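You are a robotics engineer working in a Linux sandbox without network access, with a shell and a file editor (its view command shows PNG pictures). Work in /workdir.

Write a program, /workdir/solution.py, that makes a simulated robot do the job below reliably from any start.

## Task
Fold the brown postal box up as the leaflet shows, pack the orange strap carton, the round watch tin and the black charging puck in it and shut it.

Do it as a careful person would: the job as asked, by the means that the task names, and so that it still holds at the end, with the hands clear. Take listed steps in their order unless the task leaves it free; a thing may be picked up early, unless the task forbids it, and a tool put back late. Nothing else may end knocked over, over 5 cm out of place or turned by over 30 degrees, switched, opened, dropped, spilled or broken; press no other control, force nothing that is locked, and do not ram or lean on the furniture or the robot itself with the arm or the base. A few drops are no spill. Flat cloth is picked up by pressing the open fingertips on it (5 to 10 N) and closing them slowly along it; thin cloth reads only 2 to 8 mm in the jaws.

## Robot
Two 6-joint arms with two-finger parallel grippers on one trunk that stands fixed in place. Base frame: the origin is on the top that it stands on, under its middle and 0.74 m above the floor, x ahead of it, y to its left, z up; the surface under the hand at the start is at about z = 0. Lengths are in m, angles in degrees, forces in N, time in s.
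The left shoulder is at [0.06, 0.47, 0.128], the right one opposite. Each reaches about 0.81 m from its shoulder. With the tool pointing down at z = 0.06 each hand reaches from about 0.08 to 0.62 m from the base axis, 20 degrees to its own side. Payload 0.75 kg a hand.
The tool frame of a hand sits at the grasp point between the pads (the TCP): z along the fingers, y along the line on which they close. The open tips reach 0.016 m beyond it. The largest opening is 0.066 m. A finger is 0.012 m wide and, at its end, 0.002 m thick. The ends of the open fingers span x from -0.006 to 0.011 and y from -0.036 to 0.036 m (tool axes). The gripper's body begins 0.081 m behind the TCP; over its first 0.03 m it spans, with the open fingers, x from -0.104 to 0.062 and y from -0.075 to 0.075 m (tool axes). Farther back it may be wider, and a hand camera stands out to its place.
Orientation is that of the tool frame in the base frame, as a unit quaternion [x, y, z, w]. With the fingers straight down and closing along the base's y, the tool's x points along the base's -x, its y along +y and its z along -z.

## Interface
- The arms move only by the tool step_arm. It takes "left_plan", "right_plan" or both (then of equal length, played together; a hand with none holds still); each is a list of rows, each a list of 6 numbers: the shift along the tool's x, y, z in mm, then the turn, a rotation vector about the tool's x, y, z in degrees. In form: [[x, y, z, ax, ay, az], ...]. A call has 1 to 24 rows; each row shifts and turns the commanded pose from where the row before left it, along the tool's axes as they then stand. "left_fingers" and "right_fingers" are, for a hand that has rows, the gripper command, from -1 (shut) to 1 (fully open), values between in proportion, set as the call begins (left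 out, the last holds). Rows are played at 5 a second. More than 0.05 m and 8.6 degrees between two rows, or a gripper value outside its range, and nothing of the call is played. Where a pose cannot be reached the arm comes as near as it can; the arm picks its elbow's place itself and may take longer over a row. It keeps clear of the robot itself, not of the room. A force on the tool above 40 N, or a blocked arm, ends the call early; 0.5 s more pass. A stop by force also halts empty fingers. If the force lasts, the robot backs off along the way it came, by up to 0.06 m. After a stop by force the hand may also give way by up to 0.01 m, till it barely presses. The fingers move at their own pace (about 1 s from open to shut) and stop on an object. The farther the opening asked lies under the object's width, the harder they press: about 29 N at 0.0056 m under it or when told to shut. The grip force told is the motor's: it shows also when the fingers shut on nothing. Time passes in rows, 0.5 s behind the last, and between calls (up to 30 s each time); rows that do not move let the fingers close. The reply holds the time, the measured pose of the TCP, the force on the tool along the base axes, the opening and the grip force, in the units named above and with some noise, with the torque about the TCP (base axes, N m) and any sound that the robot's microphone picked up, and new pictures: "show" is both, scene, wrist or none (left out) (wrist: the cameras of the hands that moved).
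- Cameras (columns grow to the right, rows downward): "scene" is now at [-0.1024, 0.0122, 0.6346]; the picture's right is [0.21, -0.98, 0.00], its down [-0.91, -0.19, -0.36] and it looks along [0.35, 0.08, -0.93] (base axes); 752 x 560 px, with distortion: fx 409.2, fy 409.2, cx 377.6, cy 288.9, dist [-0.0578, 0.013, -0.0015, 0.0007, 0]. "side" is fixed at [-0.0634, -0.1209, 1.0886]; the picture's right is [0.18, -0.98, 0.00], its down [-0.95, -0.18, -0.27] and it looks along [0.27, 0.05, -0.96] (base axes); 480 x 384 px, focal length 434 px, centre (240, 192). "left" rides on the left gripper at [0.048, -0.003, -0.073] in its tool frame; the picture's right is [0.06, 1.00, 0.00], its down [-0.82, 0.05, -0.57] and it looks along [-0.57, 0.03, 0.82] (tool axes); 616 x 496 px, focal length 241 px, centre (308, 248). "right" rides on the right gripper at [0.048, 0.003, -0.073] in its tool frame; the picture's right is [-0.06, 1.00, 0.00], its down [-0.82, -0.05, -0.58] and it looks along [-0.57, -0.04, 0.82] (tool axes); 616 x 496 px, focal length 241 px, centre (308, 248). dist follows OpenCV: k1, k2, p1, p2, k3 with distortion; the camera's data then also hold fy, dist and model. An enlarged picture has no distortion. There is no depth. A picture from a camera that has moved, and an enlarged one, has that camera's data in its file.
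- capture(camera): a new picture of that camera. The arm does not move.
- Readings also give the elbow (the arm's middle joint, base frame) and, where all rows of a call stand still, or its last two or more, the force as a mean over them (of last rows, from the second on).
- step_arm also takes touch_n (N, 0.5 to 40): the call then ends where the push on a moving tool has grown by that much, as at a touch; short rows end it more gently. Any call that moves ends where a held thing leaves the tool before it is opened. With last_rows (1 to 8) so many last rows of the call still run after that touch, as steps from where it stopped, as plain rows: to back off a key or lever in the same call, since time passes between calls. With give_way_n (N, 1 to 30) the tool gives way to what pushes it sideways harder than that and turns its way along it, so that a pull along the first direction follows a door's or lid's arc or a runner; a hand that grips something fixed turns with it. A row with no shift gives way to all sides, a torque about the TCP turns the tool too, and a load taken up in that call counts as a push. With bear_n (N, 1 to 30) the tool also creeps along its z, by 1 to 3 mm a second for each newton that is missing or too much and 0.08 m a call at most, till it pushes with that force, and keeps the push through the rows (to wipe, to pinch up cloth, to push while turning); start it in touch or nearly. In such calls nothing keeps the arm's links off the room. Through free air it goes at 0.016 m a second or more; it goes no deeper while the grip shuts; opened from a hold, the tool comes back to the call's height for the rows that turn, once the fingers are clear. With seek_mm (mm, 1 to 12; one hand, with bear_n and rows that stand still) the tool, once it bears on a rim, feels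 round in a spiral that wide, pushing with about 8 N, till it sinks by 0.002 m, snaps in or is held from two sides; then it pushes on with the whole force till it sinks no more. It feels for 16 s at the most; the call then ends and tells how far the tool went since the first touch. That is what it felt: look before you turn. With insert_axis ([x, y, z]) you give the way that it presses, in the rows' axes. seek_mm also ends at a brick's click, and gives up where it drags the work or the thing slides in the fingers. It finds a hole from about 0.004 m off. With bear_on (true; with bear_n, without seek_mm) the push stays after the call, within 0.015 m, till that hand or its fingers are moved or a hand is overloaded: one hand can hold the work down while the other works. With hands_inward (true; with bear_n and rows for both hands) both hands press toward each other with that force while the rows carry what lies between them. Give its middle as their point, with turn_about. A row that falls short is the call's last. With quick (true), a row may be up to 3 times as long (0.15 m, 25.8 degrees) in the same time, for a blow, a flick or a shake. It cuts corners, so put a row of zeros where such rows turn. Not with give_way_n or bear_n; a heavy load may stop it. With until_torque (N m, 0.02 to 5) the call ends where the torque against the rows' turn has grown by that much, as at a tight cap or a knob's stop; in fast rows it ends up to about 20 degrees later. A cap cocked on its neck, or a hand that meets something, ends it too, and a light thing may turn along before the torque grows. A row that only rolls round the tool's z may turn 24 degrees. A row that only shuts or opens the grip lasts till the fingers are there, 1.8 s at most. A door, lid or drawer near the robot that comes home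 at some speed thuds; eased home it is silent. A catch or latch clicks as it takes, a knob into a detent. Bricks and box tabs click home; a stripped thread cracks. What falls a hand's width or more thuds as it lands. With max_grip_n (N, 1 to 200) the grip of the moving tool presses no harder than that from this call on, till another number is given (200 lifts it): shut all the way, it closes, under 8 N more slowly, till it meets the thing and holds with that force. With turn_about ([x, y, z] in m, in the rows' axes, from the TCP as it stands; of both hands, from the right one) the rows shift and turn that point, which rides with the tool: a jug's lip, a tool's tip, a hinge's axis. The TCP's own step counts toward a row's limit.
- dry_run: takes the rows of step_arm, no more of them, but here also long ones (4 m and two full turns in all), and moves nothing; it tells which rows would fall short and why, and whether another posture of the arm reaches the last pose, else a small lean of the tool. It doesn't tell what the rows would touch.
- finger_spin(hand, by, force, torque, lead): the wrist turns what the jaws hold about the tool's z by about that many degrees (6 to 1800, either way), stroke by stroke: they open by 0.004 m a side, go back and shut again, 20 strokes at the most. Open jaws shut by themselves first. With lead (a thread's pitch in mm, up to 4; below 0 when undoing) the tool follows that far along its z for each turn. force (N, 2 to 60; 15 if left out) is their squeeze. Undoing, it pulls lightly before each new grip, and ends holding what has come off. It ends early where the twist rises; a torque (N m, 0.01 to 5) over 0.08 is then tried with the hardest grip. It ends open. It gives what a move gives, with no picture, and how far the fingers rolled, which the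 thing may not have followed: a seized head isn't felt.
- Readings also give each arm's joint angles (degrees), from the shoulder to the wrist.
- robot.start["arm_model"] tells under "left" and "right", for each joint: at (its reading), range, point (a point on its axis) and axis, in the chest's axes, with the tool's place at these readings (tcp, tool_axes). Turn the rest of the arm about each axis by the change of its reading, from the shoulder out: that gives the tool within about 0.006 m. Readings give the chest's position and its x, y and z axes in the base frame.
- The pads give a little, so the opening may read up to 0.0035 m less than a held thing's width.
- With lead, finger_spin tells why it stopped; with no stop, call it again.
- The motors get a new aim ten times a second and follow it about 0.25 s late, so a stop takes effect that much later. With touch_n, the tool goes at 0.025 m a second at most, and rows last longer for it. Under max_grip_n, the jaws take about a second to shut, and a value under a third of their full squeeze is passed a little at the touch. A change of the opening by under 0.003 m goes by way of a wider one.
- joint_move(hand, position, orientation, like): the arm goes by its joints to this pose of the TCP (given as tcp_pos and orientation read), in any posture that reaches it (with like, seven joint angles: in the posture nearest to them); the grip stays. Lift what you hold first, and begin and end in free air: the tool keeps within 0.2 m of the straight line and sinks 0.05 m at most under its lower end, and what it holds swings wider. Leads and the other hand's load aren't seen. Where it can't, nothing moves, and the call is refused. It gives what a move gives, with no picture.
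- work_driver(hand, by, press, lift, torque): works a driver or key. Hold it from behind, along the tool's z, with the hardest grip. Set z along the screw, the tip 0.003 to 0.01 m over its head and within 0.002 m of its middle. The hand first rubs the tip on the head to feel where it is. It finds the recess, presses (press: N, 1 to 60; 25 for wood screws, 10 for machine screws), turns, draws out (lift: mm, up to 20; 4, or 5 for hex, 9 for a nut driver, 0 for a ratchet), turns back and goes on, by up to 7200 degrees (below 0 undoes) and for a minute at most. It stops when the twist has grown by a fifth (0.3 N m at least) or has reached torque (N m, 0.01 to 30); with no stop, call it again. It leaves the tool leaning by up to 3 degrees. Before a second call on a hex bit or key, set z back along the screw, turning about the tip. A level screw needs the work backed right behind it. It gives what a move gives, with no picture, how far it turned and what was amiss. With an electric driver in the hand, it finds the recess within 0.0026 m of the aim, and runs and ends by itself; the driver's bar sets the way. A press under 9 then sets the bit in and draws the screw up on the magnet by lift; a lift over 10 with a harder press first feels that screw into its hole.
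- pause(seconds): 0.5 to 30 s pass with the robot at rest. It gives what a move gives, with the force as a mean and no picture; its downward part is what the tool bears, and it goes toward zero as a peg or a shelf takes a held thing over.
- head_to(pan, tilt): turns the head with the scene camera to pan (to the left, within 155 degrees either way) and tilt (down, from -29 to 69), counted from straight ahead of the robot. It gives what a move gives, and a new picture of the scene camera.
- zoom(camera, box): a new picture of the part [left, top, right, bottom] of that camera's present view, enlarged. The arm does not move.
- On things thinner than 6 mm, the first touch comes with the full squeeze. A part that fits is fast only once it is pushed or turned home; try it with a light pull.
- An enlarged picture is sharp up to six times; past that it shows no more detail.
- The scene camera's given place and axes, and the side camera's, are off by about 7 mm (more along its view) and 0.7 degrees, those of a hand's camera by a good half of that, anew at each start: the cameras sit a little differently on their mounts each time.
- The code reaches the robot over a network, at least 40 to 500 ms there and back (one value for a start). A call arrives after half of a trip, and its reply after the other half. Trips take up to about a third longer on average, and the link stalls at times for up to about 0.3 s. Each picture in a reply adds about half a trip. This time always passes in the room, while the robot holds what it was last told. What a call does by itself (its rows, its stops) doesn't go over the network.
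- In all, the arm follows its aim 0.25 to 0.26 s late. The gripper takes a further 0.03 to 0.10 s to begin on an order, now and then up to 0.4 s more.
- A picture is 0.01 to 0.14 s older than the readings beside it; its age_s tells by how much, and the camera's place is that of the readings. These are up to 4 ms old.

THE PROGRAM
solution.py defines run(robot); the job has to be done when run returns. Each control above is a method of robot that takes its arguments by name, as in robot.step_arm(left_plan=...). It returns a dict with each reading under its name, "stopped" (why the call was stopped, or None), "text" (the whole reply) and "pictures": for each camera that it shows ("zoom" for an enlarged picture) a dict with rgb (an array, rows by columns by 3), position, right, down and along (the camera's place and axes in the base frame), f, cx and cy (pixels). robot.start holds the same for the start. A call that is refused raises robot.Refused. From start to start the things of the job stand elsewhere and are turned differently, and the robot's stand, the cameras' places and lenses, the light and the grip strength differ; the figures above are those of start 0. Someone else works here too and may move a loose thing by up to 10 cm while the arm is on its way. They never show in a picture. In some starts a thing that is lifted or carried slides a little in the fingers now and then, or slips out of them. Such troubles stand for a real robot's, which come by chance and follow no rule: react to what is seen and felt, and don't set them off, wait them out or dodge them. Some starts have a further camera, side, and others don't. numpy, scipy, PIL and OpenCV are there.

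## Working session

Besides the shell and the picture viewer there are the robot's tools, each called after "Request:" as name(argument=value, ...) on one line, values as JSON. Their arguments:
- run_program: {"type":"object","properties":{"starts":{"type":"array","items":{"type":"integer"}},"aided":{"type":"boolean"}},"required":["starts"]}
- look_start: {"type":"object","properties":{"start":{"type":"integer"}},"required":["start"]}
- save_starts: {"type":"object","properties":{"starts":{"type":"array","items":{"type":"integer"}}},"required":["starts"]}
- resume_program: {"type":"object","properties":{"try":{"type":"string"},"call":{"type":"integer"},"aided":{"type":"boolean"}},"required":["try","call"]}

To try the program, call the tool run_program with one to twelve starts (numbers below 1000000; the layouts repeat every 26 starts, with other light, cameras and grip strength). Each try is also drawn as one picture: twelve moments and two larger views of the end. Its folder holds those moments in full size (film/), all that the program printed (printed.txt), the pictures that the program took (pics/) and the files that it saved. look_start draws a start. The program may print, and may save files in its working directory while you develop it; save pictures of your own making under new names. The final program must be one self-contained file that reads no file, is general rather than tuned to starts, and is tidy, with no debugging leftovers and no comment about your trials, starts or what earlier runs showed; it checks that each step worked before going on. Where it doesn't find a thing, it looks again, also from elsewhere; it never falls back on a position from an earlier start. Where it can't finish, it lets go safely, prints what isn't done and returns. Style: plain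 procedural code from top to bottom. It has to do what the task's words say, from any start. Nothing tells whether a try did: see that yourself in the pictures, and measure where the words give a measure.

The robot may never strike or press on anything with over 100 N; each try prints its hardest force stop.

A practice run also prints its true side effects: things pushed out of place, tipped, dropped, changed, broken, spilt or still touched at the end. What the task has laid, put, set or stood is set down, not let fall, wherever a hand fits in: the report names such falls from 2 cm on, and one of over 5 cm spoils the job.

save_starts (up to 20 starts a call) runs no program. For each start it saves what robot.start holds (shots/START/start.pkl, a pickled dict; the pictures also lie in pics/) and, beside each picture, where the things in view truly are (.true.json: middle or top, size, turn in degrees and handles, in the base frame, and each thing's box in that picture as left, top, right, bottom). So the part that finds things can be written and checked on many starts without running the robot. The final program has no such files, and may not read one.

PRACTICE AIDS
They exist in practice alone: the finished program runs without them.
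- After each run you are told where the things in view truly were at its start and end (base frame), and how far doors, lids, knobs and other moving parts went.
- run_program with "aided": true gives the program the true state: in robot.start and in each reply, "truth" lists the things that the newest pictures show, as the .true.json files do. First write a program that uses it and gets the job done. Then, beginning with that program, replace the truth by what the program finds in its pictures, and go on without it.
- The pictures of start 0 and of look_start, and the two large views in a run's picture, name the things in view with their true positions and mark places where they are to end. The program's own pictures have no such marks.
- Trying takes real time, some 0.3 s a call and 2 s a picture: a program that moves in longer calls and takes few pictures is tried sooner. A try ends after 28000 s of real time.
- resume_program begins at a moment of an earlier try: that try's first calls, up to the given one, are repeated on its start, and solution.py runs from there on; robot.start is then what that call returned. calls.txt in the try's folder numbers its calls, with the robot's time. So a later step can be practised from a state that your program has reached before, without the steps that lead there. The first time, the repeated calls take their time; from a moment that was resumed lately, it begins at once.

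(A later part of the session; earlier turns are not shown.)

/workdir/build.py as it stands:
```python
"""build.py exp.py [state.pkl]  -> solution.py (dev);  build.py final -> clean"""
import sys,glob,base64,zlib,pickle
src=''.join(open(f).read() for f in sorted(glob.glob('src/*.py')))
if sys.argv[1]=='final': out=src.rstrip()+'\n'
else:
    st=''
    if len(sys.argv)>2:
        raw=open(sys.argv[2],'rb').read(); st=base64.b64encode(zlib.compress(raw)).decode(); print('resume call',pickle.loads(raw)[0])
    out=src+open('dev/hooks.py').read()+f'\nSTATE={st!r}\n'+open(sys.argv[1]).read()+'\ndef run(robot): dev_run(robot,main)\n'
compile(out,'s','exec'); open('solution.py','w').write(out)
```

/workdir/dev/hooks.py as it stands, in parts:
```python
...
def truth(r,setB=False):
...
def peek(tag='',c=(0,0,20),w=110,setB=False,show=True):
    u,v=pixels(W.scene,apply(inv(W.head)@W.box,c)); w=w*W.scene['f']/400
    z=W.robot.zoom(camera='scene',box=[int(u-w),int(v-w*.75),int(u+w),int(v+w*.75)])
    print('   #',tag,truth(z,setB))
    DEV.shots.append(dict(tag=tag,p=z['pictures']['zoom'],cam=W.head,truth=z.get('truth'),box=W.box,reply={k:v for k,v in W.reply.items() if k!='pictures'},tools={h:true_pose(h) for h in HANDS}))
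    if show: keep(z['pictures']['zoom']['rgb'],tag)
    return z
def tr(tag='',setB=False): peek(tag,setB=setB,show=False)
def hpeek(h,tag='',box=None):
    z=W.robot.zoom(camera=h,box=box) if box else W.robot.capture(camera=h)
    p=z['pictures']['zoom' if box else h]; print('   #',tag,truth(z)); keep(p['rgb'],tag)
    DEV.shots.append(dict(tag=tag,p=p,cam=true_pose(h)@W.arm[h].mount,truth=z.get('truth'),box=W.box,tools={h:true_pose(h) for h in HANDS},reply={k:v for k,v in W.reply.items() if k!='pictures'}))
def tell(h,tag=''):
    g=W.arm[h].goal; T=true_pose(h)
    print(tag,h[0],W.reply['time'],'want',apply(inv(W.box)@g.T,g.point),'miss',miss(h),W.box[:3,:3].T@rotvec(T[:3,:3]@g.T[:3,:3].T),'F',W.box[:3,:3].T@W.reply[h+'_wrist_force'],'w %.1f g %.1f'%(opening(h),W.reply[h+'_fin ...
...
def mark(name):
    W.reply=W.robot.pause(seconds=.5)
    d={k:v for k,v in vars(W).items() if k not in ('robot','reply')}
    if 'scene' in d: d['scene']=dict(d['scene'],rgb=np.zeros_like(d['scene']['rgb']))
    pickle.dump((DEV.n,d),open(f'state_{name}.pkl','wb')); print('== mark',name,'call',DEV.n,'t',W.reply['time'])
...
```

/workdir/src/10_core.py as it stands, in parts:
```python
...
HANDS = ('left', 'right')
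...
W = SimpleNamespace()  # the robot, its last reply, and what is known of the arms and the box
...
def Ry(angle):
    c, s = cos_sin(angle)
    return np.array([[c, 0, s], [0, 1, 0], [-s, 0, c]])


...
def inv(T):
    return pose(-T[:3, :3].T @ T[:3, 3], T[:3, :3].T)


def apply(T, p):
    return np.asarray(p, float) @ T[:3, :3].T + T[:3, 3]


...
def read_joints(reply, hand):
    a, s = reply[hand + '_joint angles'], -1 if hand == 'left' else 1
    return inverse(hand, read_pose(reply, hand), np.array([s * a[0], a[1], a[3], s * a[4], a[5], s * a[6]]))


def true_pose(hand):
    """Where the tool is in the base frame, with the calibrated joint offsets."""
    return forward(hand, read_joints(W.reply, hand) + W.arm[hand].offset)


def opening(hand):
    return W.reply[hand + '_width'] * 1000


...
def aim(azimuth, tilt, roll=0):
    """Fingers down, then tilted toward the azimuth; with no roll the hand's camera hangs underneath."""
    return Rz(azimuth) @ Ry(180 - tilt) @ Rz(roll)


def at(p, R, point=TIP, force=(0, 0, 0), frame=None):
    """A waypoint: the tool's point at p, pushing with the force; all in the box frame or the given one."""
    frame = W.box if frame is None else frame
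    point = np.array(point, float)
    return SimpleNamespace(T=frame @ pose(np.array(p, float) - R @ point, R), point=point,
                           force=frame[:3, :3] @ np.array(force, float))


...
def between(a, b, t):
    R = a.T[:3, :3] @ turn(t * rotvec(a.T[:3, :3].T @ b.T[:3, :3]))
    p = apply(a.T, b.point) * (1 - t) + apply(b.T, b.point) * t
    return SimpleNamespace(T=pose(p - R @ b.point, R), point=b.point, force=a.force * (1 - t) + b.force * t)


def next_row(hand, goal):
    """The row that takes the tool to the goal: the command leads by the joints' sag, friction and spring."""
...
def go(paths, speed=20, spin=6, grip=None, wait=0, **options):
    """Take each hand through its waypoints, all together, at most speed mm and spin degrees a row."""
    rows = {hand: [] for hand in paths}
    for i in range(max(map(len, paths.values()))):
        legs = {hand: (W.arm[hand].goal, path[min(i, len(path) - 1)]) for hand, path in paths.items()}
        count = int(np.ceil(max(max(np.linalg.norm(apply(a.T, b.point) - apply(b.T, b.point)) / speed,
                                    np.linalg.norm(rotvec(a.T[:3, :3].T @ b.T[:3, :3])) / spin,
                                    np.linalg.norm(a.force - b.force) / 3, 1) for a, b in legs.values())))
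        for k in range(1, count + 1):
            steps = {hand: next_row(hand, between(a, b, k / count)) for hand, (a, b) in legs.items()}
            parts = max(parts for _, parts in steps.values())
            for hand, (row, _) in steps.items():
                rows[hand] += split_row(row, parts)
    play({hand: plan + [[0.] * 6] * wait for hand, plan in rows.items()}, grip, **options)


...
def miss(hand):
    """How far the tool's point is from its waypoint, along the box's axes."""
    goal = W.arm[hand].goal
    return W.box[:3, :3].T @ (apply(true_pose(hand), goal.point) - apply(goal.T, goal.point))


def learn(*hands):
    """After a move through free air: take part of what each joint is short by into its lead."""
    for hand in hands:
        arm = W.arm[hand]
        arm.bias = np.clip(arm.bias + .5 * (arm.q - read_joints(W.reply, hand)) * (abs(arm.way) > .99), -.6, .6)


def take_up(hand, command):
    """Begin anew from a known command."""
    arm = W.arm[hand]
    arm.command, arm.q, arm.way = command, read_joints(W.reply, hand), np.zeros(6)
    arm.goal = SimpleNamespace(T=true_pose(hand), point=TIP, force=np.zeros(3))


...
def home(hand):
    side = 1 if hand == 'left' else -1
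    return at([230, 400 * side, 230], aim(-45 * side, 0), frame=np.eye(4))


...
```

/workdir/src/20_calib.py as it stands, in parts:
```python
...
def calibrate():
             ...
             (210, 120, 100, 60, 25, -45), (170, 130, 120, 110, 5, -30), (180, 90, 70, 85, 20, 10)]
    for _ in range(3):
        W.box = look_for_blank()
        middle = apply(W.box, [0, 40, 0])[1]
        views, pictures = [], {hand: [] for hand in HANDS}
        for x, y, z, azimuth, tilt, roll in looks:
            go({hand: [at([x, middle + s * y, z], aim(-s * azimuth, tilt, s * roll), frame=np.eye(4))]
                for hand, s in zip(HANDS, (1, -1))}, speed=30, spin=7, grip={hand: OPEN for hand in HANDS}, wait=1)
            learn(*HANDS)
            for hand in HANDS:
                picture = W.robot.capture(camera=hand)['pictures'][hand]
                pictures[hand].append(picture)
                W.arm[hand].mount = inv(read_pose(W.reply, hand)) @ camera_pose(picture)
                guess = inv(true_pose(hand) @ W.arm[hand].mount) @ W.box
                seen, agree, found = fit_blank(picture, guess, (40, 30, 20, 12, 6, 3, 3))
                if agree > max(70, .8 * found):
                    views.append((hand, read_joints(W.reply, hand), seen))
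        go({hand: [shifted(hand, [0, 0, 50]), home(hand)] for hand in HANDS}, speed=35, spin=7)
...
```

Request:
resume_program(try="009_start0", call=25, aided=true)

```text
start 0: the program ran to its end; ended at 58 s after 22 calls; force stops 0; side effects: post box is still touched; post box left side is still touched; picture: runs/012_start0/film.png
truly, at the start (base frame, m): brown postal box middle [0.195, -0.045, 0.002], turned 164.0 degrees; orange strap carton middle [0.11, 0.253, 0.013], turned 111.0 degrees; brown postal box inside top [0.195, -0.047, 0.003], turned 164.0 degrees; round watch tin middle [0.038, 0.229, 0.014], turned 108.0 degrees; black charging puck middle [0.179, 0.275, 0.013], turned 108.0 degrees; brown postal box left lid wing middle [0.239, -0.254, 0.002], turned to 0.0 degrees (shut 90.0, open 0.0); goods tray middle [0.11, 0.253, 0.006], turned 108.0 degrees; brown postal box lid flap middle [0.12, -0.307, 0.002], turned to 0.0 degrees (shut 90.0, open 0.0); brown postal box left back ear middle [0.275, -0.167, 0.002], turned to 0.0 degrees (shut 90.0, open 0.0); brown postal box inner wall middle [0.236, 0.099, 0.002], turned to 0.0 degrees (shut 90.0, open 0.0); brown postal box lid middle [0.144, -0.224, 0.002], turned to 0.0 degrees (shut 90.0, open 0.0); brown postal box wall top middle [0.229, 0.073, 0.002], turned to -0.0 degrees (shut 90.0, open 0.0); brown postal box front wall middle [0.221, 0.047, 0.002], turned to -0.0 degrees (shut 90.0, open 0.0); brown postal box left front ear middle [0.328, 0.018, 0.002], turned to -0.0 degrees (shut 90.0, open 0.0); brown postal box right front ear middle [0.116, 0.079, 0.002], turned to -0.0 degrees (shut 90.0, open 0.0); postal box leaflet middle [0.464, -0.016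, 0.133], turned -83.0 degrees
truly, at the end (base frame, m): brown postal box middle [0.193, -0.044, 0.002], turned 163.0 degrees; orange strap carton middle [0.11, 0.253, 0.013], turned 111.0 degrees; brown postal box inside top [0.192, -0.045, 0.003], turned 163.0 degrees; round watch tin middle [0.038, 0.229, 0.014], turned 108.0 degrees; black charging puck middle [0.179, 0.275, 0.013], turned 108.0 degrees; brown postal box left side middle [0.298, -0.076, 0.005], turned to 8.9 degrees (shut 90.0, open 0.0); brown postal box left front ear middle [0.327, 0.017, 0.005], turned to 0.0 degrees (shut 90.0, open 0.0); brown postal box left back ear middle [0.27, -0.167, 0.005], turned to 0.1 degrees (shut 90.0, open 0.0); brown postal box front wall middle [0.221, 0.048, 0.002], turned to 0.3 degrees (shut 90.0, open 0.0); brown postal box back wall middle [0.165, -0.135, 0.002], turned to 0.1 degrees (shut 90.0, open 0.0); brown postal box wall top middle [0.229, 0.074, 0.002], turned to -0.0 degrees (shut 90.0, open 0.0); postal box leaflet middle [0.464, -0.016, 0.133], turned -83.0 degrees; brown postal box inner wall middle [0.237, 0.1, 0.002], turned to -0.0 degrees (shut 90.0, open 0.0); brown postal box left lid wing middle [0.233, -0.254, 0.002], turned to 0.0 degrees (shut 90.0, open 0.0); brown postal box lid middle [0.138, -0.222, 0.002], turned to -0.1 degrees (shut 90.0, open 0.0); brown postal box right side middle [0.087, -0.011, 0.002], turned to -0.0 degrees (shut 90.0, open 0.0)
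truly, parts that move: brown postal box left lid wing turns from 90 (shut) to 0 (open) degrees: 0 at the start, 0 to 0 on the way, 0 at the end; brown postal box lid flap turns from 90 (shut) to 0 (open) degrees: 0 at the start, 0 to 0 on the way, 0 at the end; brown postal box left back ear turns from 90 (shut) to 0 (open) degrees: 0 at the start, 0 to 0.1 on the way, 0.1 at the end; brown postal box inner wall turns from 90 (shut) to 0 (open) degrees: 0 at the start, 0 to 0 on the way, -0 at the end; brown postal box lid turns from 90 (shut) to 0 (open) degrees: 0 at the start, -0.1 to 0 on the way, -0.1 at the end; brown postal box wall top turns from 90 (shut) to 0 (open) degrees: -0 at the start, -0 to -0 on the way, -0 at the end; brown postal box front wall turns from 90 (shut) to 0 (open) degrees: -0 at the start, -0 to 0.4 on the way, 0.3 at the end; brown postal box left front ear turns from 90 (shut) to 0 (open) degrees: -0 at the start, -0 to -0 on the way, 0 at the end
   # start dbox 0,0,-0 
hover r 35.8 want [-82.   0.  12.] miss [ 3.7 -1.2 -0.3] [-0.1 -0.1  0.2] F [2.6 9.6 1.4] w 65.9 g 0.1
down r 38.8 want [-82.  -0.   3.] miss [ 4.  -0.7  1. ] [-0.1  0.1  0.4] F [ 2.5 -0.9 27.2] w 65.5 g 0.1
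pinch r 40.7 want [-82.   0.   3.] miss [ 1.3 -0.4  0.8] [-0.3  0.6  0.2] F [-1.9 -5.1 13.5] w 50.0 g 10.2
   # pinch dbox 0,0,-0 L=1
f5 r 42.3 want [-82.   0.   3.] miss [-3.1 -0.2  0.3] [-0.5  0.2 -0.3] F [-4.1 -8.  11.9] w 45.4 g 12.0
   # f5 dbox 1,0,-0 L=8
f10 r 43.6 want [-82.   0.   3.] miss [-5.   0.1  0.7] [-0.4 -0.1 -0.5] F [-6.  -6.3 14. ] w 45.4 g 11.7
   # f10 dbox 1,0,-0 L=13
f15 r 44.9 want [-82.   0.   3.] miss [-4.3  0.4  0.9] [-0.5 -0.4 -1. ] F [-4.8 -3.  12.1] w 45.4 g 11.6
   # f15 dbox 2,-0,-1 L=18
f20 r 46.3 want [-82.   0.   3.] miss [-4.   0.7  1. ] [-0.5 -0.7 -1.1] F [-6.  -7.3 17.8] w 45.4 g 14.6
   # f20 dbox 2,-0,-1 L=22
f25 r 47.6 want [-82.  -0.   3.] miss [-4.   1.   1.1] [-0.3 -0.9 -1.2] F [-4.5 -1.6 22.4] w 45.4 g 13.7
   # f25 dbox 2,-0,-1 L=27
f30 r 49.0 want [-82.  -0.   3.] miss [-3.9  0.6  1.1] [-0.3 -0.8 -1.2] F [-4.  -0.4 23.7] w 45.0 g 13.3
   # f30 dbox 2,-0,-1 L=32
open r 50.9 want [-82.   0.   3.] miss [-2.7  1.   0.2] [-0.4 -0.5 -1.3] F [-2.5  1.3 11.5] w 64.4 g 0.0
   # open dbox 2,-0,-1 L=9
   # later dbox 2,-0,-1 L=9
== mark a call 47 t 57.9
```

```bash
cd /workdir && python3 - <<'EOF'
s=open('src/10_core.py').read()
a=s.index("def learn(*hands):"); b=s.index("def take_up(")
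s=s[:a]+'''def settle(*hands, within=1.):
    """In free air: nudge the joints until the tools are at their waypoints."""
    for _ in range(4):
        off = [hand for hand in hands if np.linalg.norm(miss(hand)) > within]
        if not off:
            return
        for hand in off:
            arm = W.arm[hand]
            short = arm.q - read_joints(W.reply, hand)
            way = np.where(abs(short) > .04, np.sign(short), arm.way)
            arm.bias = np.clip(arm.bias + short * np.where(way * arm.way > .99, .8, .3), -.6, .6)
            arm.way = way
        go({hand: [W.arm[hand].goal] for hand in off}, wait=1)


'''+s[b:]
s=s.replace("""        for k in range(1, count + 1):
            steps = {hand: next_row(hand, between(a, b, k / count)) for""","""        ease = [count - .3] if i == max(map(len, paths.values())) - 1 and speed > 8 else []
        for k in [*range(1, count), *ease, count]:
            steps = {hand: next_row(hand, between(a, b, k / count)) for""")
open('src/10_core.py','w').write(s)
s=open('src/20_calib.py').read()
s=s.replace("            learn(*HANDS)\n","")
open('src/20_calib.py','w').write(s)
EOF
cat > exp.py <<'EOF'
def main(robot):
    tr('start')
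    for h in HANDS: W.arm[h].bias[:]=0
    h='right'; R=lambda f:Ry(f)@aim(-90,0); P=lambda w:(3.5,w/2,16)
    go({h:[at([-80,40,80],R(-2),P(66)),at([-80,0,12],R(-2.5),P(66))]},speed=25,grip={h:66},wait=1)
    tell(h,'hover'); settle(h); tell(h,'hover')
    F=(0,0,-22); c=[-82,0,3]
    go({h:[at([-80,0,3],R(-2.5),P(66)),at([-80,0,3],R(-2.5),P(66),F)]},speed=3)
    go({h:[at([-80,0,3],R(-2.5),P(54),F)]},speed=1.5,wait=1,grip={h:40},max_grip_n=8)
    tell(h,'pinch')
    go({h:[at([-80,0,3],R(5),P(54),F)]},speed=2,spin=2); tell(h,'5'); tr()
    F=(0,0,-14); c=[-86,0,3]
    go({h:[at(c,R(12),P(47),F),at(c,R(50),P(47),F)]},speed=3,spin=3,max_grip_n=16); tell(h,'50'); hpeek(h,'50')
    c=[-80,0,6]
    go({h:[at(c,R(45),P(66))]},speed=3,grip={h:66},wait=1); tell(h,'open'); tr('',True)
    go({h:[at([-76,0,6],R(20),P(66)),at([-76,0,6],R(0),P(66))]},speed=5); tell(h,'back'); hpeek(h,'back'); tr('',True)
    c=[-83,0,3]; F=(0,0,-12)
    go({h:[at(c,R(0),P(66),F)]},speed=3)
    go({h:[at(c,R(0),P(44),F)]},speed=3,wait=1,grip={h:30},max_grip_n=12); tell(h,'c2'); hpeek(h,'c2')
    for f in (15,30,45):
        go({h:[at(c,R(f),P(opening(h)-2),F)]},speed=3,spin=3); tell(h,'c2 %d'%f); tr()
    go({h:[at([-78,0,6],R(40),P(66))]},speed=3,grip={h:66},wait=1); tell(h,'open'); tr('',True)
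    go({h:[at([-76,0,6],R(0),P(66))]},speed=5); tell(h,'back'); hpeek(h,'back'); tr('',True)
    go({h:[at(c,R(0),P(40),F)]},speed=3,grip={h:40})
    go({h:[at([-86.5,0,3],R(0),P(0),F)]},speed=5,wait=2,grip={h:0},max_grip_n=200); tell(h,'c3'); hpeek(h,'c3')
    F=(0,0,-6)
    go({h:[at([-86.5,0,3],R(25),P(0),F)]},speed=5,spin=3); tell(h,'c3'); hpeek(h,'115')
    go({h:[at([-86.5,0,5],R(3),P(0))]},speed=5,spin=3); tr()
    go({h:[at([-86.5,0,8],R(3),P(0))]},speed=5,grip={h:30},wait=3); tr()
    go({h:[at([-86.5,0,70],R(3),P(0)),home(h)]}); peek('end',setB=True)
    mark('a')
EOF
python3 build.py exp.py runs/009_start0/state_cal.pkl
```

```text
resume call 25
```

Request:
resume_program(try="009_start0", call=25, aided=true)

```text
start 0: the program ran to its end; ended at 84 s after 42 calls; force stops 0; side effects: none; picture: runs/013_start0/film.png
truly, at the start (base frame, m): brown postal box middle [0.195, -0.045, 0.002], turned 164.0 degrees; orange strap carton middle [0.11, 0.253, 0.013], turned 111.0 degrees; brown postal box inside top [0.195, -0.047, 0.003], turned 164.0 degrees; round watch tin middle [0.038, 0.229, 0.014], turned 108.0 degrees; black charging puck middle [0.179, 0.275, 0.013], turned 108.0 degrees; brown postal box left lid wing middle [0.239, -0.254, 0.002], turned to 0.0 degrees (shut 90.0, open 0.0); goods tray middle [0.11, 0.253, 0.006], turned 108.0 degrees; brown postal box lid flap middle [0.12, -0.307, 0.002], turned to 0.0 degrees (shut 90.0, open 0.0); brown postal box left back ear middle [0.275, -0.167, 0.002], turned to 0.0 degrees (shut 90.0, open 0.0); brown postal box inner wall middle [0.236, 0.099, 0.002], turned to 0.0 degrees (shut 90.0, open 0.0); brown postal box lid middle [0.144, -0.224, 0.002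], turned to 0.0 degrees (shut 90.0, open 0.0); brown postal box wall top middle [0.229, 0.073, 0.002], turned to -0.0 degrees (shut 90.0, open 0.0); brown postal box front wall middle [0.221, 0.047, 0.002], turned to -0.0 degrees (shut 90.0, open 0.0); brown postal box left front ear middle [0.328, 0.018, 0.002], turned to -0.0 degrees (shut 90.0, open 0.0); brown postal box right front ear middle [0.116, 0.079, 0.002], turned to -0.0 degrees (shut 90.0, open 0.0); postal box leaflet middle [0.464, -0.016, 0.133], turned -83.0 degrees
truly, at the end (base frame, m): brown postal box middle [0.168, -0.038, 0.002], turned 167.0 degrees; orange strap carton middle [0.11, 0.253, 0.013], turned 111.0 degrees; brown postal box inside top [0.167, -0.039, 0.003], turned 167.0 degrees; round watch tin middle [0.038, 0.229, 0.014], turned 108.0 degrees; black charging puck middle [0.179, 0.275, 0.013], turned 108.0 degrees; brown postal box left lid wing middle [0.224, -0.244, 0.002], turned to 0.2 degrees (shut 90.0, open 0.0); brown postal box lid flap middle [0.108, -0.303, 0.002], turned to -0.0 degrees (shut 90.0, open 0.0); goods tray middle [0.11, 0.253, 0.006], turned 108.0 degrees; brown postal box lid middle [0.127, -0.219, 0.002], turned to 0.0 degrees (shut 90.0, open 0.0); brown postal box left back ear middle [0.255, -0.155, 0.002], turned to 0.5 degrees (shut 90.0, open 0.0); brown postal box back wall middle [0.147, -0.131, 0.002], turned to -0.0 degrees (shut 90.0, open 0.0); brown postal box right lid wing middle [0.029, -0.2, 0.002], turned to 0.0 degrees (shut 90.0, open 0.0); brown postal box inner wall middle [0.201, 0.109, 0.002], turned to -0.0 degrees (shut 90.0, open 0.0); brown postal box wall top middle [0.195, 0.082, 0.002], turned to -0.0 degrees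 (shut 90.0, open 0.0); brown postal box left side middle [0.276, -0.062, 0.002], turned to 0.0 degrees (shut 90.0, open 0.0); brown postal box front wall middle [0.189, 0.056, 0.002], turned to 0.2 degrees (shut 90.0, open 0.0)
truly, parts that move: brown postal box left lid wing turns from 90 (shut) to 0 (open) degrees: 0 at the start, 0 to 0.2 on the way, 0.2 at the end; brown postal box lid flap turns from 90 (shut) to 0 (open) degrees: 0 at the start, 0 to 0 on the way, -0 at the end; brown postal box left back ear turns from 90 (shut) to 0 (open) degrees: 0 at the start, 0 to 0.5 on the way, 0.5 at the end; brown postal box inner wall turns from 90 (shut) to 0 (open) degrees: 0 at the start, 0 to 0 on the way, -0 at the end; brown postal box lid turns from 90 (shut) to 0 (open) degrees: 0 at the start, -0.1 to 0 on the way, 0 at the end; brown postal box wall top turns from 90 (shut) to 0 (open) degrees: -0 at the start, -0 to -0 on the way, -0 at the end; brown postal box front wall turns from 90 (shut) to 0 (open) degrees: -0 at the start, -0 to 0.3 on the way, 0.2 at the end; brown postal box left front ear turns from 90 (shut) to 0 (open) degrees: -0 at the start, -0 to 0.6 on the way, 0.6 at the end
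   # start dbox 0,0,-0 
hover r 35.9 want [-80.  -0.  12.] miss [0.3 1.7 0. ] [-0.2  0.2 -0. ] F [2.7 9.5 1.4] w 65.9 g 0.1
hover r 39.5 want [-80.  -0.  12.] miss [0.8 0.5 0. ] [ 0.3 -0.  -0.1] F [-1.3 -5.4 -4.4] w 65.9 g 0.1
pinch r 43.9 want [-80.  -0.   3.] miss [-0.1 -0.4  0.8] [-0.4  0.2 -0. ] F [-2.3 -6.4 11.7] w 53.6 g 5.8
5 r 45.3 want [-80.  -0.   3.] miss [ 0.1 -0.6  0.7] [-0.  -0.3 -0.1] F [-2.1 -5.  12.2] w 53.3 g 5.0
   #  dbox 0,0,-0 L=8
50 r 49.2 want [-86.   0.   3.] miss [ 4.8  0.7 -2. ] [ 0.1 -0.9 -0.5] F [-0.8  6.4 15.3] w 37.8 g 0.2
   # 50 dbox 2,1,-0 
open r 51.2 want [-80.  -0.   6.] miss [ 0.3 -1.8  0.6] [ 0.1 -0.  -0. ] F [ 0.8 -0.2 -5.7] w 65.9 g 0.1
   #  dbox 2,1,-0 
back r 53.7 want [-76.   0.   6.] miss [-2.3 -0.7  0.1] [-0.1  0.3  0.1] F [ 2.1 10.8  0.7] w 65.9 g 0.1
   # back dbox 0,0,-0 
   #  dbox 0,0,-0 
c2 r 57.1 want [-83.   0.   3.] miss [-2.3  1.   1. ] [-0.  -0.  -0.6] F [-1.   3.8  4. ] w 43.9 g 1.9
   # c2 dbox 4,0,-0 
c2 15 r 59.0 want [-83.   0.   3.] miss [-0.8  1.4 -0.7] [ 0.2 -0.7 -0.7] F [-2.2 -6.1  5.4] w 29.5 g 0.0
   #  dbox 5,0,-0 
c2 30 r 60.8 want [-83.  -0.   3.] miss [-7.3  1.7  1.1] [-0.2 -0.4 -1.2] F [-3.3  0.9 16.6] w 28.4 g 0.0
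   #  dbox 5,0,-0 
c2 45 r 62.7 want [-83.   0.   3.] miss [-7.4  1.7  1.7] [-0.2 -0.4 -1.6] F [-3.   4.9 17.9] w 27.7 g 0.0
   #  dbox 5,0,-0 
open r 65.1 want [-78.  -0.   6.] miss [ 0.6 -1.8 -0.1] [-0.2  0.  -0.3] F [ 1.1 -1.6 -5.1] w 65.9 g 0.1
   #  dbox 15,0,2 
back r 67.2 want [-76.   0.   6.] miss [-1.7  0.2 -0.4] [-0.1  0.2 -0.2] F [3.5 9.2 0. ] w 65.9 g 0.1
   # back dbox 0,0,-0 
   #  dbox 0,0,-0 
c3 r 70.7 want [-86.5   0.    3. ] miss [-8.7  1.4  0.6] [-0.1  0.3 -1.2] F [-4.9 -6.1  4.5] w 0.0 g 23.0
   # c3 dbox 5,0,-0 
c3 r 73.2 want [-86.5   0.    3. ] miss [-5.7  0.8  0.3] [ 0.   0.  -0.8] F [-1.6 -1.2  9.4] w 0.0 g 22.6
   # 115 dbox 7,-0,1 
   #  dbox 11,-0,1 
   #  dbox 11,-0,1 
   # end dbox 11,-0,1 
== mark a call 67 t 83.9
```

```bash
cd /workdir && cat > exp.py <<'EOF'
def main(robot):
    tr('start')
    for h in HANDS: W.arm[h].bias[:]=0
    h='right'; R=lambda f:Ry(f)@aim(-90,0); P=lambda w:(3.5,w/2,16)
    c=[-75,0,3]
    go({h:[at([-75,40,80],R(-2),P(66)),at([-75,0,12],R(-2.5),P(66))]},speed=25,grip={h:66},wait=1)
    settle(h)
    F=(0,0,-26)
    go({h:[at(c,R(-2.5),P(66)),at(c,R(-2.5),P(66),F)]},speed=3)
    for n in (8,10,12,14):
        go({h:[at(c,R(-2.5),P(59),F)]},speed=1.5,wait=4,grip={h:30},max_grip_n=n)
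        tell(h,'n%d'%n)
        if opening(h)<56: break
    w=opening(h); c=[w-134,0,3]
    for f in (5,15,25,35):
        go({h:[at(c,R(f),P(w),F)]},speed=2,spin=2); tell(h,'f%d'%f); tr(); w=opening(h); c=[w-134,0,3]
    for n in (12,11,10,9,8,7,6,5):
        go({h:[at(c,R(35),P(w),F)]},wait=3,max_grip_n=n); tell(h,'n%d'%n); tr()
        if opening(h)<w-5: break
    mark('a')
EOF
python3 build.py exp.py runs/009_start0/state_cal.pkl
```

```text
resume call 25
```

Request:
resume_program(try="009_start0", call=25, aided=true)

```text
start 0: the program ran to its end; ended at 72 s after 35 calls; force stops 0; side effects: post box is still touched; picture: runs/014_start0/film.png
truly, at the start (base frame, m): brown postal box middle [0.195, -0.045, 0.002], turned 164.0 degrees; orange strap carton middle [0.11, 0.253, 0.013], turned 111.0 degrees; brown postal box inside top [0.195, -0.047, 0.003], turned 164.0 degrees; round watch tin middle [0.038, 0.229, 0.014], turned 108.0 degrees; black charging puck middle [0.179, 0.275, 0.013], turned 108.0 degrees; brown postal box left lid wing middle [0.239, -0.254, 0.002], turned to 0.0 degrees (shut 90.0, open 0.0); goods tray middle [0.11, 0.253, 0.006], turned 108.0 degrees; brown postal box lid flap middle [0.12, -0.307, 0.002], turned to 0.0 degrees (shut 90.0, open 0.0); brown postal box left back ear middle [0.275, -0.167, 0.002], turned to 0.0 degrees (shut 90.0, open 0.0); brown postal box inner wall middle [0.236, 0.099, 0.002], turned to 0.0 degrees (shut 90.0, open 0.0); brown postal box lid middle [0.144, -0.224, 0.002], turned to 0.0 degrees (shut 90.0, open 0.0); brown postal box wall top middle [0.229, 0.073, 0.002], turned to -0.0 degrees (shut 90.0, open 0.0); brown postal box front wall middle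 [0.221, 0.047, 0.002], turned to -0.0 degrees (shut 90.0, open 0.0); brown postal box left front ear middle [0.328, 0.018, 0.002], turned to -0.0 degrees (shut 90.0, open 0.0); brown postal box right front ear middle [0.116, 0.079, 0.002], turned to -0.0 degrees (shut 90.0, open 0.0); postal box leaflet middle [0.464, -0.016, 0.133], turned -83.0 degrees
truly, at the end (base frame, m): brown postal box middle [0.197, -0.045, 0.002], turned 164.0 degrees; orange strap carton middle [0.11, 0.253, 0.013], turned 111.0 degrees; brown postal box inside top [0.196, -0.047, 0.003], turned 164.0 degrees; round watch tin middle [0.038, 0.229, 0.014], turned 108.0 degrees; black charging puck middle [0.179, 0.275, 0.013], turned 108.0 degrees; brown postal box left side middle [0.303, -0.075, 0.003], turned to 2.6 degrees (shut 90.0, open 0.0); brown postal box left front ear middle [0.33, 0.018, 0.003], turned to -0.0 degrees (shut 90.0, open 0.0); brown postal box left back ear middle [0.277, -0.167, 0.003], turned to 0.1 degrees (shut 90.0, open 0.0); brown postal box front wall middle [0.223, 0.047, 0.002], turned to 0.2 degrees (shut 90.0, open 0.0); brown postal box back wall middle [0.171, -0.137, 0.002], turned to 0.2 degrees (shut 90.0, open 0.0); brown postal box wall top middle [0.23, 0.073, 0.002], turned to -0.0 degrees (shut 90.0, open 0.0); brown postal box inner wall middle [0.238, 0.099, 0.002], turned to -0.0 degrees (shut 90.0, open 0.0); postal box leaflet middle [0.464, -0.016, 0.133], turned -83.0 degrees; brown postal box left lid wing middle [0.242, -0.255, 0.002], turned to 0.0 degrees (shut 90.0, open 0.0); brown postal box right side middle [0.09, -0.015, 0.002], turned to -0.0 degrees (shut 90.0, open 0.0); brown postal box lid middle [0.146, -0.224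, 0.002], turned to -0.1 degrees (shut 90.0, open 0.0)
truly, parts that move: brown postal box left lid wing turns from 90 (shut) to 0 (open) degrees: 0 at the start, 0 to 0 on the way, 0 at the end; brown postal box lid flap turns from 90 (shut) to 0 (open) degrees: 0 at the start, 0 to 0 on the way, 0 at the end; brown postal box left back ear turns from 90 (shut) to 0 (open) degrees: 0 at the start, 0 to 0.1 on the way, 0.1 at the end; brown postal box inner wall turns from 90 (shut) to 0 (open) degrees: 0 at the start, 0 to 0 on the way, -0 at the end; brown postal box lid turns from 90 (shut) to 0 (open) degrees: 0 at the start, -0.1 to 0 on the way, -0.1 at the end; brown postal box wall top turns from 90 (shut) to 0 (open) degrees: -0 at the start, -0 to -0 on the way, -0 at the end; brown postal box front wall turns from 90 (shut) to 0 (open) degrees: -0 at the start, -0 to 0.2 on the way, 0.2 at the end; brown postal box left front ear turns from 90 (shut) to 0 (open) degrees: -0 at the start, -0 to -0 on the way, -0 at the end
   # start dbox 0,0,-0 
n8 r 44.5 want [-75.   0.   3.] miss [-0.6 -0.   0.7] [-0.3  0.2  0.1] F [-2.8 -7.6 15.8] w 58.0 g 7.8
n10 r 46.1 want [-75.   0.   3.] miss [-0.6  0.   0.6] [-0.2  0.3  0.1] F [-2.4 -6.5 16.1] w 57.6 g 8.5
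n12 r 47.7 want [-75.   0.   3.] miss [-0.6  0.   0.6] [-0.2  0.3  0.1] F [-1.6 -7.7 15.9] w 57.6 g 11.4
n14 r 49.3 want [-75.   0.   3.] miss [-0.6  0.1  0.6] [-0.4  0.2  0.1] F [-2.3 -7.5 15.9] w 57.6 g 14.2
f5 r 50.7 want [-76.4  -0.    3. ] miss [-0.3  0.9  0.8] [-0.1 -0.2  0.2] F [-2.4 -6.9 15.3] w 55.1 g 13.1
   #  dbox 0,0,-0 L=9
f15 r 52.9 want [-78.9   0.    3. ] miss [ 9.2  1.8 -1.9] [ 0.1 -1.1  0. ] F [ 1.2 -4.7 12.1] w 32.4 g 0.1
   #  dbox -0,1,-0 L=3
f25 r 55.1 want [-101.6   -0.     3. ] miss [22.2  1.8  0.2] [ 0.3 -2.3  0.5] F [ 5.5  5.7 28.5] w 29.2 g 0.1
   #  dbox -0,1,-0 L=3
f35 r 56.8 want [-104.8   -0.     3. ] miss [23.6  1.6  0.6] [-0.  -2.6  0.3] F [ 6.3  8.1 31.8] w 28.1 g 0.2
   #  dbox 0,0,-0 L=3
n12 r 58.5 want [-105.9   -0.     3. ] miss [23.9  1.3  0.9] [ 0.  -2.2  0.6] F [10.3  4.6 32.8] w 28.1 g 0.0
   #  dbox -1,-0,-0 L=3
n11 r 60.4 want [-105.9   -0.     3. ] miss [23.7  1.2  0.9] [ 0.  -2.2  0.6] F [ 8.1  4.3 32.5] w 28.1 g 0.0
   #  dbox -1,-0,-0 L=3
n10 r 62.1 want [-105.9   -0.     3. ] miss [23.6  1.1  1. ] [ 0.  -2.2  0.6] F [ 8.3  7.9 32.6] w 27.7 g 0.1
   #  dbox -1,-0,-0 L=3
n9 r 63.9 want [-105.9   -0.     3. ] miss [23.6  0.9  0.9] [ 0.  -2.2  0.6] F [ 7.2  8.5 31.9] w 27.7 g 0.1
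   #  dbox -1,-0,-0 L=3
n8 r 65.7 want [-105.9   -0.     3. ] miss [23.3  0.8  0.8] [-0.1 -2.1  0.8] F [ 8.4  9.1 32.6] w 27.7 g 0.0
   #  dbox -1,-0,-0 L=3
n7 r 67.4 want [-105.9   -0.     3. ] miss [23.2  0.7  0.8] [-0.1 -2.1  0.8] F [ 7.3  7.2 31.6] w 27.7 g 0.0
   #  dbox -2,-1,-0 L=3
n6 r 69.1 want [-105.9   -0.     3. ] miss [23.   0.6  0.7] [-0.1 -2.1  0.8] F [ 7.4  7.2 32.2] w 27.7 g 0.0
   #  dbox -2,-1,-0 L=3
n5 r 70.8 want [-105.9   -0.     3. ] miss [22.9  0.6  0.7] [-0.1 -2.1  0.8] F [ 7.   6.5 31.4] w 27.7 g 0.0
   #  dbox -2,-1,-0 L=3
== mark a call 60 t 72.1
```

```bash
cd /workdir && cat > exp.py <<'EOF'
def main(robot):
    tr('start')
    for h in HANDS: W.arm[h].bias[:]=0
    h='right'; R=lambda f:Ry(f)@aim(-90,0); P=lambda w:(3.5,w/2,16)
    def st(tag):
        z=robot.capture(camera=h); t={x['name']:x for x in z['truth']}; a=t['brown postal box left side']['now']
        T=inv(W.box)@true_pose(h); w=opening(h); o=apply(T,(3.5,-w/2,16)); i=apply(T,(3.5,w/2,16))
        d=Ry(-a)@(o-[-86.5,0,1.5+i[2]-3])
        print(tag,W.reply['time'],'L',a,'phi %.1f'%np.degrees(np.arcsin((o-i)[2]/w)),'inner',i[::2],'outer',o[::2],'inwall',d[::2].round(2).tolist(),'w %.1f g %.1f'%(w,W.reply[h+'_finger_force']))
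        return a
    c=[-80,0,3]
    go({h:[at([-75,40,80],R(-2),P(66)),at([-80,0,12],R(-2.3),P(66))]},speed=25,grip={h:66},wait=1)
    settle(h)
    F=(0,0,-26)
    go({h:[at(c,R(-2.3),P(66)),at(c,R(-2.3),P(66),F)]},speed=3)
    go({h:[at(c,R(-2.3),P(54),F)]},speed=1.5,wait=1,grip={h:30},max_grip_n=7); st('pinch')
    for f in (-3,-3.7,-4.4):
        go({h:[at(c,R(f),P(54),F)]}); st('seat')
    go({h:[at(c,R(-2),P(54),F)]}); st('seat')
    go({h:[at(c,R(0),P(54),F)]},max_grip_n=12); st('n')
    for f in (3,6,9,12,15,18,22,26,30,35,40):
        go({h:[at(c,R(f),P(54),F)]},speed=2,spin=2); st('f%d'%f)
        if opening(h)<40: return
    for n in (12,11,10,9,8,7,6,5):
        go({h:[at(c,R(40),P(54),F)]},wait=3,max_grip_n=n); st('n%d'%n)
        if opening(h)<40: break
EOF
python3 build.py exp.py runs/009_start0/state_cal.pkl
```

```text
resume call 25
```

Request:
resume_program(try="009_start0", call=25, aided=true)

```text
start 0: the program ran to its end; ended at 58 s after 29 calls; force stops 0; side effects: post box left side is still touched; picture: runs/015_start0/film.png
truly, at the start (base frame, m): brown postal box middle [0.195, -0.045, 0.002], turned 164.0 degrees; orange strap carton middle [0.11, 0.253, 0.013], turned 111.0 degrees; brown postal box inside top [0.195, -0.047, 0.003], turned 164.0 degrees; round watch tin middle [0.038, 0.229, 0.014], turned 108.0 degrees; black charging puck middle [0.179, 0.275, 0.013], turned 108.0 degrees; brown postal box left lid wing middle [0.239, -0.254, 0.002], turned to 0.0 degrees (shut 90.0, open 0.0); goods tray middle [0.11, 0.253, 0.006], turned 108.0 degrees; brown postal box lid flap middle [0.12, -0.307, 0.002], turned to 0.0 degrees (shut 90.0, open 0.0); brown postal box left back ear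 middle [0.275, -0.167, 0.002], turned to 0.0 degrees (shut 90.0, open 0.0); brown postal box inner wall middle [0.236, 0.099, 0.002], turned to 0.0 degrees (shut 90.0, open 0.0); brown postal box lid middle [0.144, -0.224, 0.002], turned to 0.0 degrees (shut 90.0, open 0.0); brown postal box wall top middle [0.229, 0.073, 0.002], turned to -0.0 degrees (shut 90.0, open 0.0); brown postal box front wall middle [0.221, 0.047, 0.002], turned to -0.0 degrees (shut 90.0, open 0.0); brown postal box left front ear middle [0.328, 0.018, 0.002], turned to -0.0 degrees (shut 90.0, open 0.0); brown postal box right front ear middle [0.116, 0.079, 0.002], turned to -0.0 degrees (shut 90.0, open 0.0); postal box leaflet middle [0.464, -0.016, 0.133], turned -83.0 degrees
truly, at the end (base frame, m): brown postal box middle [0.195, -0.045, 0.002], turned 164.0 degrees; orange strap carton middle [0.11, 0.253, 0.013], turned 111.0 degrees; brown postal box inside top [0.194, -0.047, 0.003], turned 164.0 degrees; round watch tin middle [0.038, 0.229, 0.014], turned 108.0 degrees; black charging puck middle [0.179, 0.275, 0.013], turned 108.0 degrees; brown postal box left side middle [0.301, -0.077, 0.002], turned to 0.1 degrees (shut 90.0, open 0.0); brown postal box left front ear middle [0.328, 0.017, 0.002], turned to 0.0 degrees (shut 90.0, open 0.0); brown postal box left back ear middle [0.274, -0.168, 0.002], turned to 0.1 degrees (shut 90.0, open 0.0); brown postal box front wall middle [0.222, 0.046, 0.002], turned to 0.1 degrees (shut 90.0, open 0.0); brown postal box back wall middle [0.167, -0.137, 0.002], turned to 0.0 degrees (shut 90.0, open 0.0); brown postal box wall top middle [0.229, 0.073, 0.002], turned to -0.0 degrees (shut 90.0, open 0.0); brown postal box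 inner wall middle [0.237, 0.099, 0.002], turned to -0.0 degrees (shut 90.0, open 0.0); postal box leaflet middle [0.464, -0.016, 0.133], turned -83.0 degrees; brown postal box left lid wing middle [0.237, -0.255, 0.002], turned to 0.0 degrees (shut 90.0, open 0.0); brown postal box right side middle [0.088, -0.014, 0.002], turned to -0.0 degrees (shut 90.0, open 0.0); brown postal box lid middle [0.142, -0.224, 0.002], turned to -0.0 degrees (shut 90.0, open 0.0)
truly, parts that move: brown postal box left lid wing turns from 90 (shut) to 0 (open) degrees: 0 at the start, 0 to 0 on the way, 0 at the end; brown postal box lid flap turns from 90 (shut) to 0 (open) degrees: 0 at the start, 0 to 0 on the way, 0 at the end; brown postal box left back ear turns from 90 (shut) to 0 (open) degrees: 0 at the start, 0 to 0.1 on the way, 0.1 at the end; brown postal box inner wall turns from 90 (shut) to 0 (open) degrees: 0 at the start, 0 to 0 on the way, -0 at the end; brown postal box lid turns from 90 (shut) to 0 (open) degrees: 0 at the start, 0 to 0 on the way, -0 at the end; brown postal box wall top turns from 90 (shut) to 0 (open) degrees: -0 at the start, -0 to -0 on the way, -0 at the end; brown postal box front wall turns from 90 (shut) to 0 (open) degrees: -0 at the start, -0 to 0.1 on the way, 0.1 at the end; brown postal box left front ear turns from 90 (shut) to 0 (open) degrees: -0 at the start, -0 to -0 on the way, 0 at the end
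   # start dbox 0,0,-0 
pinch 45.3 L 0.2 phi -1.8 inner [-81.8   3.9] outer [-133.6    2.2] inwall [-47.09, -0.32] w 51.8 g 8.1
seat 46.5 L 0.0 phi -2.6 inner [-81.9   3.8] outer [-133.6    1.5] inwall [-47.15, -0.88] w 51.8 g 8.3
seat 47.6 L 0.0 phi -2.9 inner [-82.2   3.7] outer [-133.6    1.1] inwall [-47.12, -1.12] w 51.5 g 7.1
seat 49.2 L 0.1 phi -3.6 inner [-90.    3.8] outer [-133.5    1.1] inwall [-46.97, -1.3] w 43.6 g 6.8
seat 50.4 L 2.0 phi -1.4 inner [-90.3   3.9] outer [-133.5    2.9] inwall [-46.97, -1.22] w 43.2 g 4.9
n 51.5 L 3.7 phi 0.3 inner [-90.4   4.2] outer [-133.2    4.4] inwall [-46.73, -1.27] w 42.8 g 11.4
f3 52.6 L 6.6 phi 3.4 inner [-90.4   4.1] outer [-133.2    6.6] inwall [-46.81, -1.35] w 42.8 g 10.6
f6 53.8 L 9.4 phi 6.1 inner [-90.1   4.3] outer [-132.7    8.9] inwall [-46.57, -1.54] w 42.8 g 11.3
f9 54.9 L 12.0 phi 9.0 inner [-89.8   4.3] outer [-132.1   11. ] inwall [-46.32, -1.46] w 42.8 g 11.1
f12 56.0 L 14.7 phi 11.7 inner [-89.7   4.4] outer [-131.6   13.1] inwall [-46.23, -1.59] w 42.8 g 11.0
f15 57.6 L 0.1 phi 14.5 inner [-90.3   3.8] outer [-118.8   11.1] inwall [-32.36, 8.82] w 29.5 g 0.1
```

```bash
cd /workdir
cat > exp.py <<'EOF'
def main(robot):
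    tr('start')
    for h in HANDS: W.arm[h].bias[:]=0
    h='right'; R=lambda f:Ry(f)@aim(-90,0); P=lambda w:(3.5,w/2,16)
    def st(tag):
        z=robot.capture(camera=h); t={x['name']:x for x in z['truth']}; a=t['brown postal box left side']['now']
        T=inv(W.box)@true_pose(h); w=opening(h); o=apply(T,(3.5,-w/2,16)); i=apply(T,(3.5,w/2,16))
        print(tag,W.reply['time'],'L',a,'phi %.1f'%np.degrees(np.arctan2(-T[0,2],-T[2,2])),'inner',i[::2],'outer',o[::2],'w %.1f g %.1f'%(w,W.reply[h+'_finger_force']),truth(z)[:16],W.box[:3,:3].T@W.reply[h+'_wrist_force'])
        return a
    c=[-80,0,3]
    go({h:[at([-75,40,80],R(-2),P(66)),at([-80,0,12],R(-2.8),P(66))]},speed=25,grip={h:66},wait=1)
    settle(h)
    F=(0,0,-26)
    go({h:[at(c,R(-2.8),P(66)),at(c,R(-2.8),P(66),F)]},speed=3)
    go({h:[at(c,R(-2.8),P(54),F)]},speed=1.5,wait=1,grip={h:30},max_grip_n=7); st('pinch')
    F=(6,0,-26)
    go({h:[at(c,R(0),P(54),F)]},spin=1.5); st('P')
    go({h:[at(c,R(10),P(53),F)]},spin=2,max_grip_n=13); st('10')
    for f in (25,40,50):
        go({h:[at(c,R(f),P(52),F)]},speed=3,spin=3); st('f%d'%f)
    if opening(h)<40: return
    go({h:[at(c,R(25),P(52),(0,0,-10))]},speed=3,spin=4); st('unload')
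    go({h:[at([-80,0,6],R(20),P(66))]},speed=3,grip={h:66},wait=1); st('open'); tr('',True)
    go({h:[at([-76,0,6],R(0),P(66))]},speed=5); st('back')
    c=[-84,0,3]; F=(0,0,-15)
    go({h:[at(c,R(0),P(66),F)]},speed=3)
    go({h:[at(c,R(0),P(44),F)]},speed=3,wait=1,grip={h:10},max_grip_n=12); st('c2')
    for f in (15,30,45):
        go({h:[at(c,R(f),P(opening(h)-1),F)]},speed=3,spin=3); st('c2 %d'%f)
    go({h:[at(c,R(20),P(opening(h)),(0,0,-8))]},speed=3,spin=4); st('unload')
    go({h:[at([-80,0,6],R(15),P(50))]},speed=3,grip={h:50},wait=1); st('open'); tr('',True)
    go({h:[at([-80,0,6],R(0),P(50))]},speed=5); st('back')
    go({h:[at(c,R(0),P(50),F)]},speed=3)
    go({h:[at([-86.5,0,3],R(0),P(0),F)]},speed=5,wait=2,grip={h:0},max_grip_n=200); st('c3'); hpeek(h,'c3')
    F=(0,0,-8)
    for f,t in ((0,.5),(15,.5),(15,8),(25,.5)):
        go({h:[at([-86.5,0,3],R(f),P(0),F)]},speed=5,spin=3,grip={h:0},wait=3); st('bend')
        W.reply=robot.pause(seconds=t)
        go({h:[at([-86.5,0,4],R(f-20),P(0))]},speed=5,spin=3)
        go({h:[at([-86.5,0,4],R(f-20),P(0))]},speed=5,grip={h:20},wait=3); st('free')
        W.reply=robot.pause(seconds=4); st('later')
    go({h:[at([-86.5,0,70],R(3),P(0)),home(h)]}); peek('end',setB=True)
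    mark('a')
EOF
python3 build.py exp.py runs/009_start0/state_cal.pkl
```

```text
resume call 25
```

Request:
resume_program(try="009_start0", call=25, aided=true)

```text
start 0: the program ran to its end; ended at 53 s after 16 calls; force stops 0; side effects: none; picture: runs/016_start0/film.png
truly, at the start (base frame, m): brown postal box middle [0.195, -0.045, 0.002], turned 164.0 degrees; orange strap carton middle [0.11, 0.253, 0.013], turned 111.0 degrees; brown postal box inside top [0.195, -0.047, 0.003], turned 164.0 degrees; round watch tin middle [0.038, 0.229, 0.014], turned 108.0 degrees; black charging puck middle [0.179, 0.275, 0.013], turned 108.0 degrees; brown postal box left lid wing middle [0.239, -0.254, 0.002], turned to 0.0 degrees (shut 90.0, open 0.0); goods tray middle [0.11, 0.253, 0.006], turned 108.0 degrees; brown postal box lid flap middle [0.12, -0.307, 0.002], turned to 0.0 degrees (shut 90.0, open 0.0); brown postal box left back ear middle [0.275, -0.167, 0.002], turned to 0.0 degrees (shut 90.0, open 0.0); brown postal box inner wall middle [0.236, 0.099, 0.002], turned to 0.0 degrees (shut 90.0, open 0.0); brown postal box lid middle [0.144, -0.224, 0.002], turned to 0.0 degrees (shut 90.0, open 0.0); brown postal box wall top middle [0.229, 0.073, 0.002], turned to -0.0 degrees (shut 90.0, open 0.0); brown postal box front wall middle [0.221, 0.047, 0.002], turned to -0.0 degrees (shut 90.0, open 0.0); brown postal box left front ear middle [0.328, 0.018, 0.002], turned to -0.0 degrees (shut 90.0, open 0.0); brown postal box right front ear middle [0.116, 0.079, 0.002], turned to -0.0 degrees (shut 90.0, open 0.0); postal box leaflet middle [0.464, -0.016, 0.133], turned -83.0 degrees
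truly, at the end (base frame, m): brown postal box middle [0.187, -0.041, 0.002], turned 163.0 degrees; orange strap carton middle [0.11, 0.253, 0.013], turned 111.0 degrees; brown postal box inside top [0.186, -0.042, 0.003], turned 163.0 degrees; round watch tin middle [0.038, 0.229, 0.014], turned 108.0 degrees; black charging puck middle [0.179, 0.275, 0.013], turned 108.0 degrees; brown postal box left side middle [0.292, -0.073, 0.009], turned to 17.9 degrees (shut 90.0, open 0.0); brown postal box left front ear middle [0.32, 0.02, 0.009], turned to -0.0 degrees (shut 90.0, open 0.0); brown postal box left back ear middle [0.263, -0.164, 0.009], turned to 0.1 degrees (shut 90.0, open 0.0); brown postal box front wall middle [0.215, 0.051, 0.002], turned to 0.2 degrees (shut 90.0, open 0.0); brown postal box back wall middle [0.159, -0.132, 0.002], turned to -0.0 degrees (shut 90.0, open 0.0); brown postal box wall top middle [0.223, 0.077, 0.002], turned to -0.0 degrees (shut 90.0, open 0.0); brown postal box inner wall middle [0.231, 0.103, 0.002], turned to -0.0 degrees (shut 90.0, open 0.0); postal box leaflet middle [0.464, -0.016, 0.133], turned -83.0 degrees; brown postal box left lid wing middle [0.227, -0.251, 0.002], turned to 0.0 degrees (shut 90.0, open 0.0); brown postal box right side middle [0.081, -0.008, 0.002], turned to -0.0 degrees (shut 90.0, open 0.0); brown postal box lid middle [0.132, -0.219, 0.002], turned to -0.0 degrees (shut 90.0, open 0.0)
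truly, parts that move: brown postal box left lid wing turns from 90 (shut) to 0 (open) degrees: 0 at the start, 0 to 0 on the way, 0 at the end; brown postal box lid flap turns from 90 (shut) to 0 (open) degrees: 0 at the start, 0 to 0 on the way, 0 at the end; brown postal box left back ear turns from 90 (shut) to 0 (open) degrees: 0 at the start, 0 to 0.1 on the way, 0.1 at the end; brown postal box inner wall turns from 90 (shut) to 0 (open) degrees: 0 at the start, 0 to 0 on the way, -0 at the end; brown postal box lid turns from 90 (shut) to 0 (open) degrees: 0 at the start, -0.1 to 0 on the way, -0 at the end; brown postal box wall top turns from 90 (shut) to 0 (open) degrees: -0 at the start, -0 to -0 on the way, -0 at the end; brown postal box front wall turns from 90 (shut) to 0 (open) degrees: -0 at the start, -0 to 0.2 on the way, 0.2 at the end; brown postal box left front ear turns from 90 (shut) to 0 (open) degrees: -0 at the start, -0 to -0 on the way, -0 at the end
   # start dbox 0,0,-0 
pinch 40.5 L 0.1 phi -2.5 inner [-79.8   4. ] outer [-134.2    1.6] w 54.4 g 8.1 dbox -1,-0,-0  [-0.3 -0.6 12.8]
P 41.9 L 2.4 phi -0.5 inner [-79.9   3.6] outer [-133.9    3.2] w 54.0 g 7.3 dbox 0,0,-0 L=2 [-7.3 -6.7 13.4]
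10 44.3 L 13.3 phi 9.0 inner [-78.2   3.6] outer [-131.1   11.9] w 53.6 g 11.5 dbox 2,-2,-1 L=1 [-7.2 -5.5 15.7]
f25 46.3 L 29.8 phi 23.1 inner [-77.4   3.7] outer [-125.8   24.3] w 52.6 g 10.9 dbox 2,-3,-2 L=3 [-6.4  2.4 27.2]
f40 48.5 L 42.5 phi 38.3 inner [-82.6   4.1] outer [-119.    32.8] w 46.4 g 10.3 dbox 3,-2,-2 L=4 [-9.  -0.9 25.4]
f50 50.6 L 50.5 phi 47.8 inner [-83.1   4.2] outer [-113.1   37.2] w 44.6 g 11.5 dbox 4,-3,-2 L=5 [-9.2  6.9 25.7]
Traceback (most recent call last):
  File "solution.py", line 572, in dev_run
    main(robot)
    ~~~~^^^^^^^
  File "solution.py", line 600, in main
    go({h:[at(c,R(25),P(52),(0,0,-10))]},speed=3,spin=4); st('unload')
    ~~^^^^^^^^^^^^^^^^^^^^^^^^^^^^^^^^^^^^^^^^^^^^^^^^^^
  File "solution.py", line 222, in go
    play({hand: plan + [[0.] * 6] * wait for hand, plan in rows.items()}, grip, **options)
    ~~~~^^^^^^^^^^^^^^^^^^^^^^^^^^^^^^^^^^^^^^^^^^^^^^^^^^^^^^^^^^^^^^^^^^^^^^^^^^^^^^^^^^
  File "solution.py", line 230, in play
    raise Failed('the arm was stopped: ' + W.reply['stopped'])
<run_path>.Failed: the arm was stopped: stopped in row 7 (right hand): the held thing left the tool; the commanded pose is now the measured one
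```

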